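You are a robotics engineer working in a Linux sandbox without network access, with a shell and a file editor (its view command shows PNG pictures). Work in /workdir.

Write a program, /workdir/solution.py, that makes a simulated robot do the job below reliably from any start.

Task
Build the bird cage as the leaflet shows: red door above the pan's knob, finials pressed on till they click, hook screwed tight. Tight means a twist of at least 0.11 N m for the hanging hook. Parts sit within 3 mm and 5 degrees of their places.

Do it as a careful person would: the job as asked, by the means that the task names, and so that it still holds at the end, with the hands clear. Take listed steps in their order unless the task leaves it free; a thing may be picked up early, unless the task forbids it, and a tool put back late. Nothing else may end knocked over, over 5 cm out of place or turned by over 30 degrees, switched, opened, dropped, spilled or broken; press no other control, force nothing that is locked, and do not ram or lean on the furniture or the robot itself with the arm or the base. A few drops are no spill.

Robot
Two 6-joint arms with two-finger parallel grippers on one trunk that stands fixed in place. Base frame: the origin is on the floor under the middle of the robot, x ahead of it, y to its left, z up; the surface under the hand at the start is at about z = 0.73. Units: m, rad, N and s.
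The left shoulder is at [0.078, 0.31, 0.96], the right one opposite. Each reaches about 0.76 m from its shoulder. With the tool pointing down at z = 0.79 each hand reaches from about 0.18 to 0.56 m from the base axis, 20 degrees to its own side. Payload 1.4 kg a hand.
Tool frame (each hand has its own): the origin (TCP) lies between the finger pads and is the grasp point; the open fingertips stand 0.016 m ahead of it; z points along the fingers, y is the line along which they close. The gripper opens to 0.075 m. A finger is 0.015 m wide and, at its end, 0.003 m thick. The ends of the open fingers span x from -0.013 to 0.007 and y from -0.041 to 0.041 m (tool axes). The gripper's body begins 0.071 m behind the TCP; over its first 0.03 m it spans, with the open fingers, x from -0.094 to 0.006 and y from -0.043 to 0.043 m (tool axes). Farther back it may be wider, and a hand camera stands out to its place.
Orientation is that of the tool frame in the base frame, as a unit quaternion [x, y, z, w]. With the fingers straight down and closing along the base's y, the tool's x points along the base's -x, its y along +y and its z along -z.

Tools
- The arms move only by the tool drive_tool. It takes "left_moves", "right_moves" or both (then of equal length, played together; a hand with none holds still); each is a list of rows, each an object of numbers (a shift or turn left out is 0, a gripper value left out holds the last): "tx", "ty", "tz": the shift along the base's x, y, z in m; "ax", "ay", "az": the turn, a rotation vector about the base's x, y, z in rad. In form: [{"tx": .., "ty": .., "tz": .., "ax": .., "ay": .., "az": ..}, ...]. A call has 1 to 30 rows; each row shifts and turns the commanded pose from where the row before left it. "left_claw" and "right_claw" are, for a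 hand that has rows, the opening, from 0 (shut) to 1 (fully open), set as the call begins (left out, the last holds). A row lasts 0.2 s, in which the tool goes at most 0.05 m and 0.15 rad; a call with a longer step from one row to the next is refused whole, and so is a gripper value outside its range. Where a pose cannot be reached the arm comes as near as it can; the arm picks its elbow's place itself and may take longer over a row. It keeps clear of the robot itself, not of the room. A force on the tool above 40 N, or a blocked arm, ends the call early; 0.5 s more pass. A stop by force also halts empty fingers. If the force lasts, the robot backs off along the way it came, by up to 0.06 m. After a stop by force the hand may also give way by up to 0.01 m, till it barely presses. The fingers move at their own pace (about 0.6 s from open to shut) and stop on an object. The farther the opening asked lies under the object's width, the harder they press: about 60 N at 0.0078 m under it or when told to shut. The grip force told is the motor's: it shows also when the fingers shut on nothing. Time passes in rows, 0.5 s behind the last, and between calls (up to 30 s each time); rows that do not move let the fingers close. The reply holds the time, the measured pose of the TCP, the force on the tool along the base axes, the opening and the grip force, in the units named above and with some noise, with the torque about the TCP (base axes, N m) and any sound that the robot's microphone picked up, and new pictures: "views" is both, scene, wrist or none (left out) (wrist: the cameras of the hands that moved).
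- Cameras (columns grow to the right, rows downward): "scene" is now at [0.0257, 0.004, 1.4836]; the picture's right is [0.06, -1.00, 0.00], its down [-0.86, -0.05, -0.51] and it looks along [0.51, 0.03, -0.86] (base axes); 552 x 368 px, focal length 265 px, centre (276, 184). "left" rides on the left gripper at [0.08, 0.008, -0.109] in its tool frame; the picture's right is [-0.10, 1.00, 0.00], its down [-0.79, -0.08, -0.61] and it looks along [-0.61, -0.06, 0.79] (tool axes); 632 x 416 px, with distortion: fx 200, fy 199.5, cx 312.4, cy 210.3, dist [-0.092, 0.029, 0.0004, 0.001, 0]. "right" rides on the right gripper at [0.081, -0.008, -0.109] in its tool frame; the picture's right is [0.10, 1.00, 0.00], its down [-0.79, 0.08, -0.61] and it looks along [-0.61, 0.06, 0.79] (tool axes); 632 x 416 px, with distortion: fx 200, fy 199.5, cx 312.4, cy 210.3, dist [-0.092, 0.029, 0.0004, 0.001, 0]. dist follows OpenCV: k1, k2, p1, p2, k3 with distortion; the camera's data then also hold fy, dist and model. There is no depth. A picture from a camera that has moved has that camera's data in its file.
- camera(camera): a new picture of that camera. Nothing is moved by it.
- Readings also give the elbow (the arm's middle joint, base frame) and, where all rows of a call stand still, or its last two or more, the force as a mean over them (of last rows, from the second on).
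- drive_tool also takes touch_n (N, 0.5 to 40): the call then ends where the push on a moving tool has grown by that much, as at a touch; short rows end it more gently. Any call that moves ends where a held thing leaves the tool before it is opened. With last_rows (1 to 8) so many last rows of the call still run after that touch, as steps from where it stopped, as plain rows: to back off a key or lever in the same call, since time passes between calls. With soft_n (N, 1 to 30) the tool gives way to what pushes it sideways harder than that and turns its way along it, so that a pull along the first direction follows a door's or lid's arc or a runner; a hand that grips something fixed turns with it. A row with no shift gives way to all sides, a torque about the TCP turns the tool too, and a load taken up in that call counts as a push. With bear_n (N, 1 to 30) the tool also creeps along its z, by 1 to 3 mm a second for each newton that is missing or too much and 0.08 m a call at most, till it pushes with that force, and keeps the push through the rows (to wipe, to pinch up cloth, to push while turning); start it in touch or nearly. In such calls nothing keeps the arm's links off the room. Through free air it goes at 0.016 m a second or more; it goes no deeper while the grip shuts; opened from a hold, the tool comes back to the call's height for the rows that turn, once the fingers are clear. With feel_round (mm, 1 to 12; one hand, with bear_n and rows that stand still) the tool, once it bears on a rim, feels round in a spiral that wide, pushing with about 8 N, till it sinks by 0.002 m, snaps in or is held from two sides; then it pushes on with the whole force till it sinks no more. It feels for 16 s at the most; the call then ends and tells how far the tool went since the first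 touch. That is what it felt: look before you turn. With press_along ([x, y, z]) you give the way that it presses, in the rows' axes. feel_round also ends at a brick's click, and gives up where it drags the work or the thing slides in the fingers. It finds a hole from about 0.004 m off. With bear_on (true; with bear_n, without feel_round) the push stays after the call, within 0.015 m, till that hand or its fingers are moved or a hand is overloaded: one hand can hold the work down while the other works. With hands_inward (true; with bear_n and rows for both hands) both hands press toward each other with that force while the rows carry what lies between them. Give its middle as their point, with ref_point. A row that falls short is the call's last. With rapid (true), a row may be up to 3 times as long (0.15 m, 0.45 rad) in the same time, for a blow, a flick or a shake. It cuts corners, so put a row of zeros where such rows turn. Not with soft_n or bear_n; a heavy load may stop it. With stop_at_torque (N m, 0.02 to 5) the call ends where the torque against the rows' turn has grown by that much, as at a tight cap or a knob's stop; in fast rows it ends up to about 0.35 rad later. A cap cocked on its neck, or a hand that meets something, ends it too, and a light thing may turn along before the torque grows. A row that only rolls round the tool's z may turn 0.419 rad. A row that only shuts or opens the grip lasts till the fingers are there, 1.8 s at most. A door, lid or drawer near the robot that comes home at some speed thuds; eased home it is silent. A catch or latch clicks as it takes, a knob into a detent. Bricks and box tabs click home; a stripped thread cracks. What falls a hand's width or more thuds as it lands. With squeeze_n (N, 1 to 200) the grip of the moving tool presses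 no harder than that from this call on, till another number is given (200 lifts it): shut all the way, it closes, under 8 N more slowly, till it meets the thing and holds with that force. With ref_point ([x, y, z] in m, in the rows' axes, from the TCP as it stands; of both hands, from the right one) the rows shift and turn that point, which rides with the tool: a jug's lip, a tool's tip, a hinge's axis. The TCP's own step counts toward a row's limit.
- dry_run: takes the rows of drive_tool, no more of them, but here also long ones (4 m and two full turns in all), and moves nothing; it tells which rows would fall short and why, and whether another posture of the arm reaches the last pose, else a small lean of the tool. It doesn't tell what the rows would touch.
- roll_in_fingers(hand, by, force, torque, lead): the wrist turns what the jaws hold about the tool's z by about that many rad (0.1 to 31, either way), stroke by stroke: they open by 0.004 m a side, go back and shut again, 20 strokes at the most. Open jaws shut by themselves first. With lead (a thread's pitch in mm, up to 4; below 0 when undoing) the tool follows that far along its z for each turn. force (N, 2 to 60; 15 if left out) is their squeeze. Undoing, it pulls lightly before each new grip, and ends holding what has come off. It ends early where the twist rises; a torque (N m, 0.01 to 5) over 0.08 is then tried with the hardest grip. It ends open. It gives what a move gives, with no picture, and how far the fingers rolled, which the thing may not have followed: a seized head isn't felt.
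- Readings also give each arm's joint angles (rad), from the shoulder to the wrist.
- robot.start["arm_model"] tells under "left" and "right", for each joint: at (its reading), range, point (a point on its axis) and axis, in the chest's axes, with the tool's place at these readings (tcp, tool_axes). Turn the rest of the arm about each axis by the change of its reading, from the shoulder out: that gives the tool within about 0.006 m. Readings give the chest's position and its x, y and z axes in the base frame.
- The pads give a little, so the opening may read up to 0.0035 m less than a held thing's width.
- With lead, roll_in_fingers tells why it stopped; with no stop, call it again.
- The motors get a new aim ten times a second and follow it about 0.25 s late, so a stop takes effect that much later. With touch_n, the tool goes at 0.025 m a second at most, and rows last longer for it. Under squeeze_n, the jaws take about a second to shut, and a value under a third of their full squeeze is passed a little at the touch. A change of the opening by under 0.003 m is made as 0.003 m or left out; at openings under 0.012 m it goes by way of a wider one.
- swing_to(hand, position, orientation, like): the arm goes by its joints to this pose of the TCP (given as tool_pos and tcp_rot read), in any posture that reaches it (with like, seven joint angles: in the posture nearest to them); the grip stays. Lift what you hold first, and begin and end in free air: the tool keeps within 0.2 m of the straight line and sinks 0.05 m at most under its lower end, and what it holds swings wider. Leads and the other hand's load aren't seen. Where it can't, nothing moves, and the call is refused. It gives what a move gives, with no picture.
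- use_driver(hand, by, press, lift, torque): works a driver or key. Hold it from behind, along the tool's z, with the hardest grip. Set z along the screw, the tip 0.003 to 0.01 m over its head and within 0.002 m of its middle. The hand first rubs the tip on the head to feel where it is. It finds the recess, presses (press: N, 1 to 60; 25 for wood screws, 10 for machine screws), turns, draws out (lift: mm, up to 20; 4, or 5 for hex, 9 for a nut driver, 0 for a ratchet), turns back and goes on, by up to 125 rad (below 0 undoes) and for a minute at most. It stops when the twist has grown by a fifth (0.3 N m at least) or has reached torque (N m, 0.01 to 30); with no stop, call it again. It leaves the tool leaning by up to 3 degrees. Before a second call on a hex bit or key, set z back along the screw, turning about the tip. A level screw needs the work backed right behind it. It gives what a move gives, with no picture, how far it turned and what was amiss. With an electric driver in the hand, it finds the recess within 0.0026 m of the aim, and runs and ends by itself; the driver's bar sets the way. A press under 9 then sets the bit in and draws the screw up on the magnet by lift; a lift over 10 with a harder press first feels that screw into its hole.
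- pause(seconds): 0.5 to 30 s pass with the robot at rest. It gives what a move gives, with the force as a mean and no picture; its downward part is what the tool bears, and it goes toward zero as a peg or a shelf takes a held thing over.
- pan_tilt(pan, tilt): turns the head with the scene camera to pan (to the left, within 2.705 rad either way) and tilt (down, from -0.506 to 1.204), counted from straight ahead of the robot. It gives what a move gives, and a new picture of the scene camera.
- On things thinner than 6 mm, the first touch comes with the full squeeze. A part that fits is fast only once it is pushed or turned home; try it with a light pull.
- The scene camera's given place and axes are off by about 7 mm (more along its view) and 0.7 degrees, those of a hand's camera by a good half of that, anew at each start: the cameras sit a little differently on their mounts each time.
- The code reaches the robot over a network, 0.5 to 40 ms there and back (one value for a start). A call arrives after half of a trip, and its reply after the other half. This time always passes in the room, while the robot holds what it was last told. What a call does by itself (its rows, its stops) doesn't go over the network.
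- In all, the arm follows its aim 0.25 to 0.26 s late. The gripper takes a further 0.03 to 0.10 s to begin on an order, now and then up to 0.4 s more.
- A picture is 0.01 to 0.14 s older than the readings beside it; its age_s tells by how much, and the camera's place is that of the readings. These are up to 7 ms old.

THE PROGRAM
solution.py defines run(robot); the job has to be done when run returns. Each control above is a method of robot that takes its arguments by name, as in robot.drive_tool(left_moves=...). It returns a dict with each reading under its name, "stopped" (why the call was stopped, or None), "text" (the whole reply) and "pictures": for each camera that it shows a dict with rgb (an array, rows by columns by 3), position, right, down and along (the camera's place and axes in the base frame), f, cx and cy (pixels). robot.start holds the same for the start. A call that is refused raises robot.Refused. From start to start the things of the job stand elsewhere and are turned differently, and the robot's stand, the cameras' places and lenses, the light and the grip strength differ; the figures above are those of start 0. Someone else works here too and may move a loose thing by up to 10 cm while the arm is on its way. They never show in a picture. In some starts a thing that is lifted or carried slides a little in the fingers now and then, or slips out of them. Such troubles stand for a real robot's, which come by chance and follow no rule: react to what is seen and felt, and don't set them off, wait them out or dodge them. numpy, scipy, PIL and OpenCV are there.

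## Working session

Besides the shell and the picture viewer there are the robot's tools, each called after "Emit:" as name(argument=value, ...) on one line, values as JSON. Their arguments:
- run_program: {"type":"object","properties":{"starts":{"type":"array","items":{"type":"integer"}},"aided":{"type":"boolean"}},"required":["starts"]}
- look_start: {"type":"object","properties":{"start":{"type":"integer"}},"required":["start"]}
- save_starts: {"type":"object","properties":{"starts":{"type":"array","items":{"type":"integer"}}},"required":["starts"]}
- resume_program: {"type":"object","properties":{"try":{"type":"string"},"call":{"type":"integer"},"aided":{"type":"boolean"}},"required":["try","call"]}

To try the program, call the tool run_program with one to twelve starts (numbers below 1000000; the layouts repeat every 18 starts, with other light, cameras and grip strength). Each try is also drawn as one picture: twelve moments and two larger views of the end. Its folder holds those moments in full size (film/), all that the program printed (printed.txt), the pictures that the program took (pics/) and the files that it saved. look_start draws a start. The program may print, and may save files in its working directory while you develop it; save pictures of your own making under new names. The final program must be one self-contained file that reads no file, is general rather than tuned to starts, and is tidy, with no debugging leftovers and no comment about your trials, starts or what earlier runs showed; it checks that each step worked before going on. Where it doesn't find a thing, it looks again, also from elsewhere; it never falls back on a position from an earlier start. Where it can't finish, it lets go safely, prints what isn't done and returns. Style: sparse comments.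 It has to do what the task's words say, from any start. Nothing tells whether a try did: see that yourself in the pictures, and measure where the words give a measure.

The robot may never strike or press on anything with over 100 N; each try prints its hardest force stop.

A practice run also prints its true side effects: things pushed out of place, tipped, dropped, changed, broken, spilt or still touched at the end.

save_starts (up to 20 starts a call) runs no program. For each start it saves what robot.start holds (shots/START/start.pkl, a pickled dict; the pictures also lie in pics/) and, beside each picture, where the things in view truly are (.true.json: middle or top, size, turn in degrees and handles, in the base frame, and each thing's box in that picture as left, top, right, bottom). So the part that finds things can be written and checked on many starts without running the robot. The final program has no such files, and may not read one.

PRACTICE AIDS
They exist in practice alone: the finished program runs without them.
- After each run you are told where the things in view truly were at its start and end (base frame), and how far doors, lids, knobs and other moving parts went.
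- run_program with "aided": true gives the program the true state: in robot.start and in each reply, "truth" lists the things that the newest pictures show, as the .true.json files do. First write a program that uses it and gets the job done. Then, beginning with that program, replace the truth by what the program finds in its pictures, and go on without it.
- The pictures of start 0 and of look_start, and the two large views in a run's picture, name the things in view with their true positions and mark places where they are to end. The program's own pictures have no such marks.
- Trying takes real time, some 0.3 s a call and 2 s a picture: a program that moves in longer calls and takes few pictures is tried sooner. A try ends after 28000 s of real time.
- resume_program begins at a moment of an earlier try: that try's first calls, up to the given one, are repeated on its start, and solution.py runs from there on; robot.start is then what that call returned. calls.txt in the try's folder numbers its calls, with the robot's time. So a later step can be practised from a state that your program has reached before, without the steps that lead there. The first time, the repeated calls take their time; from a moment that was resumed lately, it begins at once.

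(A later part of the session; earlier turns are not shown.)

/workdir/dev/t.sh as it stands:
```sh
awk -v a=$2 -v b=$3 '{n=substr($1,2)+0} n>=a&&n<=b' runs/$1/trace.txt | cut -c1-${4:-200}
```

```bash
cd /workdir && bash dev/t.sh 024_start54 166 183 170 | sed 's/np.float64//g' | grep -v drive_tool; bash dev/t.sh 024_start57 335 356 190 | sed 's/np.float64//g' | grep -v drive_tool; python3 - <<'EOF'
import cv2,numpy as np
ims=[cv2.imread(f'/workdir/runs/024_start{s}/ov/{n}.jpg')[150:750,300:1000] for s,n in ((54,179),(54,183),(57,355),(57,356))]
cv2.imwrite('/workdir/v/a.png',np.vstack([np.hstack(ims[:2]),np.hstack(ims[2:])]))
EOF
```

```text
[167] see right inn 0.3 0.07 base:0.82/304 [ 0.  0. -0.  0.  0.  0.] cup:0.73/47 [ 0.   0.  -0.1  0.1 -0.   0. ]
[167] down [ 1.6  0.3  5.5  0.2 -0.3  0.1]
[170] slide cup right 57 0.57 4.1 -> 0.78 11.4 [ 0.3  0.1  2.8  0.  11.8 -0. ]
[170] see right inn 1.3 0.16 base:0.82/302 [-0.  -0.1  0.  -0.  -0.   0. ] cup:0.62/70 [ 0.1 -2.1 -3.3  7.9  0.1  0. ]
[170]    hover [-1.  1.] [-0.4 -3.6  1.4] [-0.2 -8.3  0.5] [ 0.   1.3 -0.4]
[171]    dip [-0.5 -1.  -3.1] [-8.1 -8.4  0.2] [-0.3  0.4 -0.9]
[172]    slid [-0.3 -0.3 -3.7] [-8.  -8.5  0.2] [ 1.7 -0.7  0.3]
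[173]    up [ 1.6 -1.4 -4.4] [-0.  -0.   0.1] [-0.4  0.3  1.8]
[175] see right inn 0.3 0.22 base:0.74/321 [ 0.1 -0.1 -0.  -0.  -0.  -0. ] cup:0.74/53 [ 0.  -0.9  0.1 -0.7  0.1  0. ]
[175]    seen [ 1.  -2.  -3.6] [-0.9  0.4  0.2] [-0.5 -0.3  0.6]
[177] see right inn 0.3 0.05 base:0.75/322 [ 0. -0. -0. -0. -0.  0.] cup:0.74/53 [ 0.1 -0.1 -0.8  2.9  0.   0. ]
[177] down [ 2.   1.7  4.6 -1.9  0.7  0.1]
[179] see right inn 1.1 0.18 base:0.75/324 [ 0. -0. -0. -0.  0. -0.] cup:0.78/59 [ 0.   0.1 -0.2  0.5  0.1  0. ]
[179] down [ 1.3  1.5  4.7 -0.4 -0.  -0.1]
[183] see right inn 1.0 0.10 base:0.89/245 [ 0.  -0.1  0.  -0.  -0.  -0. ] cup:0.37/48 [ 0.4  0.2 -0.3 -0.1 -0.1  0. ]
[183] seated cup [ 2.3  2.5  6.1  0.   0.1 -0.3] [0.6 1.7 0.6 0.9 0.8 1.2]
[183] expect cup 48 0.37
[183] TROUBLE the cup is not where it was
[183] == checkpoint trouble real 497
[335] see left inn 0.5 0.09 short panel:0.75/245 [ 1.2  0.1  0.3  0.  -0.4  0. ]
[337] see left inn 0.9 0.32 base:0.00/0 [-0.1 -0.1  0.  -0.   0.   0. ] short panel:0.70/245 [ 0.1  0.   0.   0.  -0.1  0. ]
[339] see right inn 2.3 0.65 short panel:0.65/142 [-0.1 -0.  -0.   0.   0.1 -0. ] base:0.72/98 [ 0.  -0.2  0.   0.   0.  -0. ]
[339] == checkpoint hover real 850
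[341] see left inn 1.2 0.28 base:0.00/0 [-0. -0.  0. -0. -0.  0.] short panel:0.68/248 [ 0.1 -0.   0.  -0.  -0.1  0. ]
[342] see right inn 0.3 0.09 base:0.76/98 [ 0. -0. -0.  0. -0. -0.] short panel:0.68/122 [-0.1 -0.  -0.   0.   0.  -0. ]
[342]    hover [-1.  1.] [-0.7 -2.2  5.5] [-9.8 -1.7  0. ] [ 0.2 -1.7 -0.7]
[343]    dip [-0.3  1.  -4.1] [-9.6 -1.5 -0. ] [-0.1 -0.5 -0.2]
[344]    slid [ 2.1  4.3 -5.4] [-8.8 -1.3 -0.2] [ 0.8 -1.1  0. ]
[345]    up [  2.3   3.7 -11.3] [ 1.   0.5 -0.1] [-0.3  0.6 -0.9]
[347] see left inn 0.6 0.19 base:0.00/0 [ 0.  0. -0.  0. -0. -0.] short panel:0.66/245 [-0. -0.  0. -0. -0.  0.]
[348] see right inn 0.1 0.02 base:0.75/97 [ 0. -0. -0.  0.  0.  0.] short panel:0.74/119 [ 0. -0. -0.  0.  0. -0.]
[348]    seen [ 0.5  2.1 -8.7] [0.8 0.3 0.2] [-0.1  0.4 -1.2]
[350] see left inn 0.9 0.11 base:0.95/44 [-0.1  0.  -0.   0.  -0.   0. ] short panel:0.00/0 [ 0.1  0.  -0.   0.  -0.   0. ]
[351] see right inn 0.1 0.01 base:0.63/71 [-0.  0. -0.  0. -0.  0.] short panel:0.33/115 [-0.  0. -0.  0.  0.  0.]
[351] down [-1.2 -0.3  0.4  0.1 -0.1  0.1]
[355] see left inn 1.5 0.32 base:1.00/25 [-0. -0. -0. -0. -0.  0.] short panel:1.00/16 [-0.   0.1 -0.3 -0.  -0.2 -0. ]
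[356] see right inn 0.0 0.01 base:0.58/71 [-0.  0. -0.  0. -0.  0.] short panel:0.36/145 [-0.1  0.2 -0.2  0.1  0.2  0. ]
[356] seated short panel [-0.4 -0.6  0.5  0.4 -0.3  0.1] [0.7 0.6 0.4 0.4 0.4 0.6]
[356] expect short panel 145 0.36
[356] TROUBLE the short panel is not where it was
[356] == checkpoint trouble real 896
```

View /workdir/v/a.png

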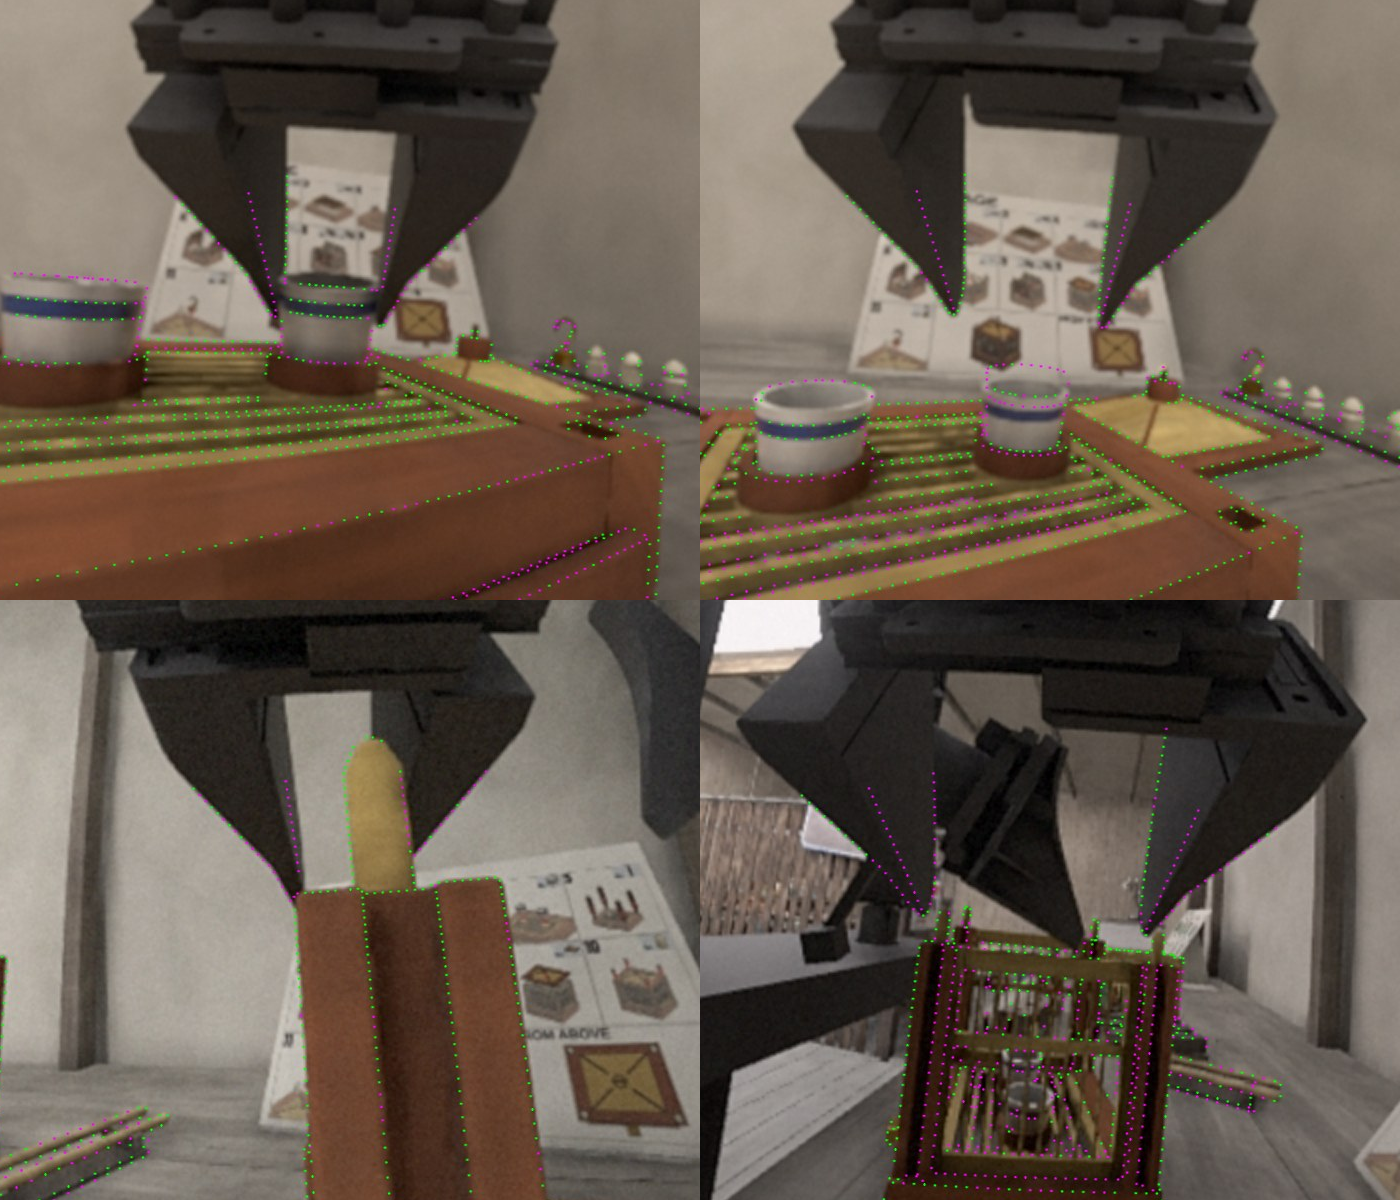

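```bash
cd /workdir && cat src/c_view.py; sed -n '/^class Mesh/,$p' src/a_geo.py; grep -n "WOOD" src/a_geo.py
```

```text
# ---------------------------------------------------------------- pictures

# log(R/G), log(G/B), log brightness against the table: means, then spreads
COLOURS = {
    WOOD: (0.62, 0.36, -0.35, 0.16, 0.16, 0.60),
    CANE: (0.12, 0.66, 0.30, 0.09, 0.20, 0.60),
    BRASS: (0.20, 1.15, 0.00, 0.12, 0.50, 0.60),
    IVORY: (0.01, 0.10, 0.55, 0.05, 0.08, 0.35),
    CHINA: (-0.01, -0.03, 0.35, 0.05, 0.08, 0.40),
    STEEL: (-0.07, -0.08, 0.15, 0.06, 0.08, 0.55),
    SLATE: (0.02, 0.02, -0.60, 0.07, 0.08, 0.50),
    BLACK: (-0.02, -0.05, -1.00, 0.08, 0.10, 0.45),
    RED: (1.30, 0.05, -0.45, 0.40, 0.25, 0.50),
    BLUE: (-0.15, -0.45, -0.40, 0.15, 0.25, 0.45),
    BEECH: (0.14, 0.28, 0.00, 0.06, 0.08, 0.55),
}
COLOUR_TABLE = np.array([(0, 0, 0, 9, 9, 9)] + [COLOURS[s] for s in sorted(COLOURS)], np.float32)


class Picture:
    def __init__(self, camera, data):
        self.camera = camera
        self.f = np.array([data['f'], data.get('fy', data['f'])], float)
        self.c = np.array([data['cx'], data['cy']]) - 0.5
        self.dist = np.asarray(data.get('dist', np.zeros(5)), float)
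        axes = np.c_[data['right'], data['down'], data['along']]
        self.read = pose(Rotation.from_matrix(axes).as_matrix(), data['position'])
        rgb = data['rgb'].astype(np.float32)
        self.size = np.array(rgb.shape[1::-1])
        self.rgb = rgb / self.table_grey(rgb)

    @staticmethod
    def table_grey(rgb):
        px = cv2.blur(rgb, (5, 5))[::4, ::4].reshape(-1, 3) + 1
        tone = np.log(px[:, :2] / px[:, 1:])
        lit = (px.mean(1) > 60) & (px.max(1) < 235)
        centre = np.zeros(2)
        for reach in (0.25, 0.12, 0.08):
            grey = lit & (np.abs(tone - centre).max(1) < reach)
            if grey.sum() < 50:
                return np.full(3, 110, np.float32)
            centre = np.median(tone[grey], 0)
        return (np.exp([centre[0], 0, -centre[1]]) * np.median(px[grey, 1])).astype(np.float32)

    def bend(self, xy):
        k1, k2, p1, p2, k3 = self.dist
        x, y = xy[..., 0], xy[..., 1]
        r2 = x * x + y * y
        g = 1 + r2 * (k1 + r2 * (k2 + r2 * k3))
        return np.stack([x * g + 2 * p1 * x * y + p2 * (r2 + 2 * x * x),
                         y * g + p1 * (r2 + 2 * y * y) + 2 * p2 * x * y], -1) * self.f + self.c

    def project(self, P):
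        return self.bend(np.clip(P[..., :2] / np.maximum(P[..., 2:], 1e-4), -3, 3))

    def inside(self, uv, margin=2):
        return ((uv >= margin) & (uv <= self.size - 1 - margin)).all(-1)

    def sample(self, uv, image=None):
        image = self.rgb if image is None else image
        flat = uv.reshape(-1, 2).astype(np.float32)
        n = len(flat)
        grid = np.zeros((n // 1024 + 1, 1024, 2), np.float32)
        grid.reshape(-1, 2)[:n] = flat
        out = cv2.remap(image, grid, None, cv2.INTER_LINEAR, borderMode=cv2.BORDER_REPLICATE)
        return out.reshape((-1,) + image.shape[2:])[:n].reshape(uv.shape[:-1] + image.shape[2:])


def tones(rgb):
    c = np.log(np.maximum(rgb, 0) + 0.04)
    return np.stack([c[..., 0] - c[..., 1], c[..., 1] - c[..., 2], np.log(np.maximum(rgb.mean(-1), 0) + 0.04)], -1)


def likeness(tone, stuff):
    """0 to 1: how well a colour suits a material."""
    t = COLOUR_TABLE[stuff]
    d2 = (((tone - t[..., :3]) / t[..., 3:]) ** 2).sum(-1)
    return 1 / (1 + (d2 / 7) ** 2)


def cast(xy, bodies):
    """First hit of each ray (x, y, 1) on bodies [(mesh, pose in the camera)]: depth, body, material, normal."""
    n = len(xy)
    depth, body, stuff, normal = np.full(n, 9.0), np.full(n, -1), np.zeros(n, int), np.zeros((n, 3))
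    rays = np.c_[xy, np.ones(n)]
    for k, (mesh, M) in enumerate(bodies):
        c = apply(M, mesh.corners)
        if c[:, 2].max() < 0.005:
            continue
        near = np.arange(n)
        if c[:, 2].min() > 0.005:
            c = c[:, :2] / c[:, 2:]
            near = np.flatnonzero(((xy >= c.min(0)) & (xy <= c.max(0))).all(1))
        if not len(near):
            continue
        N = mesh.normals @ M[:3, :3].T
        Q = apply(M, mesh.quads)
        d = (N * Q[:, 0]).sum(1)
        front = np.flatnonzero(d < 0)
        if not len(front):
            continue
        walls = np.cross(np.roll(Q[front], -1, 1), Q[front]).transpose(1, 2, 0).astype(np.float32)
        for part in np.array_split(near, len(near) * len(front) // 400000 + 1):
            r = rays[part].astype(np.float32)
            hit = r @ walls[0] >= 0
            for w in walls[1:]:
                hit &= r @ w >= 0
            i, f = np.nonzero(hit)
            i, f = part[i], front[f]
            t = d[f] / np.minimum((rays[i] * N[f]).sum(1), -1e-9)
            order = np.argsort(-t)
            order = order[t[order] < depth[i[order]]]
            i, f = i[order], f[order]
            depth[i], body[i], stuff[i], normal[i] = t[order], k, mesh.stuff[f], N[f]
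    return depth, body, stuff, normal


class Outline:
    """Points along the visible edges of some bodies, and what the picture shows across each."""

    def __init__(self, pic, bodies, wanted, spacing=3.0):
        found = [self.sample_edges(pic, k, *bodies[k], spacing) for k in wanted]
        body, edge, along, P, D = (np.concatenate(a) for a in zip(*found))
        xy = P[:, :2] / P[:, 2:]
        tangent = unit(D[:, :2] - xy * D[:, 2:])
        across = tangent[:, ::-1] * (1, -1) / pic.f[0]
        n = len(P)
        steps = (-0.15, 0.15, -1.8, 1.8)
        depth, owner, stuff, normal = (a.reshape((4, n) + a.shape[1:]) for a in
                                       cast(np.concatenate([xy + s * across for s in steps]), bodies))
        slack = 0.0004 + 0.008 * P[:, 2]
        own = (np.abs(depth[:2] - P[:, 2]) < slack) & (owner[:2] == body)
        shown = own.any(0) & (depth[:2].min(0) > P[:, 2] - slack)
        crease = (normal[0] * normal[1]).sum(1) < 0.8
        self.step = (stuff[0] != stuff[1])
        real = self.step | crease | (np.abs(depth[0] - depth[1]) > 0.004)
        alone = (stuff[0] == stuff[2]) & (stuff[1] == stuff[3])
        for a, b in ((0, 2), (1, 3)):
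            alone &= self.step | ((normal[a] * normal[b]).sum(1) > 0.8)
        keep = shown & real & alone
        self.pic, self.step, self.usable = pic, self.step[keep], keep[keep]
        self.body, self.edge, self.along, self.P = body[keep], edge[keep], along[keep], P[keep]
        self.stuff = stuff[:2, keep]
        xy, tangent = xy[keep], tangent[keep]
        self.uv = pic.bend(xy)
        self.tangent = unit(pic.bend(xy + 1e-4 * tangent) - self.uv)
        self.normal = self.tangent[:, ::-1] * (1, -1)
        # pixels across the edge per metre that the point moves in the camera's frame
        g = np.stack([((pic.project(self.P + 1e-5 * e) - self.uv) * self.normal).sum(1) for e in np.eye(3)], 1) / 1e-5
        self.gain = np.c_[g, np.cross(self.P, g)]

    @staticmethod
    def sample_edges(pic, k, mesh, M, spacing):
        eye = inv(M)[:3, 3]
        facing = ((eye - mesh.edges[:, :1]) * mesh.normals[mesh.sides]).sum(2) > 0
        index = np.flatnonzero(np.where(mesh.sharp, facing.any(1), facing[:, 0] != facing[:, 1]))
        E = apply(M, mesh.edges[index])
        far = np.linalg.norm(E, axis=2)
        angle = np.linalg.norm(E[:, 0] / far[:, :1] - E[:, 1] / far[:, 1:], axis=1)
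        count = np.floor(angle * pic.f[0] / spacing + (index * 0.618) % 1).astype(int)
        row = np.repeat(np.arange(len(index)), count)
        s = (np.arange(len(row)) - np.repeat(np.cumsum(count) - count, count) + 0.5) / count[row]
        t = s * far[row, 0] / (s * far[row, 0] + (1 - s) * far[row, 1])
        D = E[row, 1] - E[row, 0]
        P = E[row, 0] + t[:, None] * D
        ok = (P[:, 2] > 0.015) & pic.inside(pic.project(P), 4)
        return np.full(ok.sum(), k), index[row][ok], t[ok], P[ok], D[ok]

    def scan(self, reach, keep=5):
        """Colour steps within reach pixels of each point: their offsets and how well they suit the model."""
        s = np.arange(-2 * int(reach + 4), 2 * int(reach + 4) + 1) / 2
        line = self.uv[:, None] + s[:, None] * self.normal[:, None]
        colour = sum(self.pic.sample(line + t * self.tangent[:, None]) for t in (-1.2, 0, 1.2)) / 3
        slope = gaussian_filter1d(colour, 1.5, axis=1, order=1) * 2
        grey = slope.mean(2)
        power = np.sqrt(grey ** 2 + 4 * ((slope - grey[..., None]) ** 2).mean(2))
        mid, left, right = power[:, 5:-5], power[:, 4:-6], power[:, 6:-4]
        tone = tones(gaussian_filter1d(colour, 1.0, axis=1))
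        before, after = tone[:, 1:-9], tone[:, 9:-1]
        a, b = self.stuff[0][:, None], self.stuff[1][:, None]
        fit = likeness(before, a) * likeness(after, b)
        for side, other, stuff, beyond in ((before, after, a, b), (after, before, b, a)):
            fit *= np.where(beyond == ANY, 1 - 0.8 * np.minimum(likeness(other, stuff) / likeness(side, stuff), 1), 1)
        contrast = mid / (colour[:, 5:-5].mean(2) + 0.25)
        score = fit * contrast ** 2 / (contrast ** 2 + 0.035 ** 2) * ((mid > left) & (mid >= right))
        score *= self.pic.inside(line[:, 5:-5]) & self.usable[:, None]
        offset = s[5:-5] + 0.25 * (right - left) / np.maximum(2 * mid - left - right, 1e-6)
        best = np.argsort(-score, 1)[:, :keep]
        self.score = np.take_along_axis(score, best, 1)
        self.offset = np.where(self.score > 0, np.take_along_axis(offset, best, 1), 99)

    def pull(self, moved, sigma):
        """Soft matches for points that have moved by so many pixels: target offsets and weights."""
        sigma = np.broadcast_to(sigma, moved.shape)[:, None]
        w = self.score * np.exp(-0.5 * ((self.offset - moved[:, None]) / sigma) ** 2)
        total = w.sum(1)
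        return (w * self.offset).sum(1) / np.maximum(total, 1e-9), total / (total + 0.15)

    def merit(self, moved, sigma):
        w = self.score * np.exp(-0.5 * ((self.offset - moved[..., None]) / sigma) ** 2)
        return np.log1p(w.max(-1) / 0.15)

    def agree(self, moved):
        w = self.score * np.exp(-0.5 * ((self.offset - moved[:, None]) / 1.0) ** 2)
        return np.minimum(w.max(1) / 0.4, 1)

    def settle(self, A, z, sigmas, noise=2.0):
        """Robust fit of whitened unknowns z, which move the points by A z pixels."""
        for sigma in sigmas:
            target, w = self.pull(A @ z, sigma)
            w = w / (noise * max(sigma, 1)) ** 2
            z = np.linalg.solve((A.T * w) @ A + np.eye(len(z)), (A.T * w) @ target)
        return z

    def search(self, A, tries=4000):
        """Like settle, but from the best of many guesses drawn from the prior."""
        pick = np.random.default_rng(0).permutation(len(A))[:400]
        _, size, modes = np.linalg.svd(A[pick], full_matrices=False)
        spread = size / np.sqrt(len(pick))
        modes = modes[:max(1, min(8, (spread > 0.7).sum()))]
        sigma = float(np.clip(spread[0] / 5, 1.2, 3.5))
        grid = np.arange(-70, 71, dtype=float)
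        table = self.merit(grid[:, None] + np.zeros(len(A)), sigma).T[pick].astype(np.float32)
        rng, B = np.random.default_rng(1), A[pick] @ modes.T
        Z = rng.normal(size=(tries, len(modes))) * 1.2
        Z[0] = 0
        for jitter in (0.35, 0.15, 0):
            cell = np.clip(np.rint(Z @ B.T).astype(int) + 70, 0, 140)
            value = table[np.arange(len(pick)), cell].sum(1) * 0.15 - 0.5 * (Z ** 2).sum(1)
            Z = Z[np.argsort(-value)[:60]]
            if jitter:
                Z = np.r_[Z, np.repeat(Z, 25, 0) + rng.normal(size=(25 * len(Z), len(modes))) * jitter]
        starts = [np.zeros(A.shape[1])] + [z @ modes for z in Z[:1]] + [z @ modes for z in Z[5::12]]
        ends = [self.settle(A, z, (sigma, sigma, 2, 1.5, 1.2)) for z in starts]
        weight = 0.15 * len(pick) / len(A)
        return max(ends, key=lambda z: self.merit(A @ z, 1.2).sum() * weight - 0.5 * z @ z)
class Mesh:
    """Quads for ray casting and their edges. Edges of 'plain' solids only hide things."""

    def __init__(self, solids, plain=()):
        quads, stuffs, edges, sides = [], [], [], []
        for k, faces in enumerate(list(solids) + list(plain)):
            seen = {}
            for quad, stuff in faces:
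                keys = [tuple(np.round(v, 4) + 0.0) for v in quad]
                for i in range(4):
                    a, b = keys[i], keys[(i + 1) % 4]
                    if a != b and k < len(solids):
                        if (b, a) in seen:
                            edges.append((quad[i], quad[(i + 1) % 4]))
                            sides.append((seen[b, a], len(quads)))
                        seen[a, b] = len(quads)
                quads.append(quad)
                stuffs.append(stuff)
        self.quads = np.array(quads) * MM
        self.stuff = np.array(stuffs)
        q = self.quads
        cross = np.cross(q[:, 2] - q[:, 0], q[:, 3] - q[:, 1])
        self.area = np.linalg.norm(cross, axis=1) / 2
        self.normals = unit(cross)
        self.edges = np.array(edges).reshape(-1, 2, 3) * MM
        self.sides = np.array(sides, int).reshape(-1, 2)
        a, b = self.sides.T
        self.sharp = ((self.normals[a] * self.normals[b]).sum(1) < 0.45) | (self.stuff[a] != self.stuff[b])
        self.low, self.high = q.min((0, 1)), q.max((0, 1))
        self.corners = np.array([[x, y, z] for x in (self.low[0], self.high[0])
                                 for y in (self.low[1], self.high[1]) for z in (self.low[2], self.high[2])])
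116:ANY, WOOD, CANE, BRASS, IVORY, CHINA, STEEL, SLATE, BLACK, RED, BLUE, BEECH = range(12)
```

```bash
cd /workdir && ls && wc -l src/*.py && ls dev | head -100 && ls runs | tail -30
```

```text
dev
pics
runs
shots
solution.py
src
start0
v
   187 src/a_geo.py
   197 src/b_parts.py
   238 src/c_view.py
    88 src/d_arm.py
   295 src/e_world.py
   137 src/f_find.py
   194 src/g_plan.py
   144 src/h_hand.py
   138 src/i_grip.py
   437 src/j_work.py
   588 src/k_job.py
  2643 total
__pycache__
ad.sh
alldry.py
armfit.py
ba0.py
ba1.py
ba2.py
ba3.pkl
bashow.py
build.py
cfg.txt
core.py
crops.py
dims.py
dry.py
edges.py
ex.py
exp.py
fake.py
feas.py
feas2.py
finger0.py
finger1.py
fit_small.py
fric.py
fric2.py
harness.py
kin0.py
leaf.py
models0.py
mont.py
ortho.py
ortho2.py
ov.py
pick.py
raw.py
show.py
slides.py
stiff.py
sub.py
t.py
t.sh
te.py
tf.py
tp.py
why.py
x1.py
x10.py
x11.py
x12.py
x13.py
x14.py
x15.py
x16.py
x2.py
x3.py
x4.py
x5.py
x6.py
x7.py
x8.py
x9.py
021_start21
022_start18
022_start19
022_start20
022_start21
023_start36
023_start37
023_start38
023_start39
023_start40
023_start41
023_start42
023_start43
023_start44
023_start45
023_start46
023_start47
024_start48
024_start49
024_start50
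024_start51
024_start52
024_start53
024_start54
024_start55
024_start56
024_start57
024_start58
024_start59
fake
```

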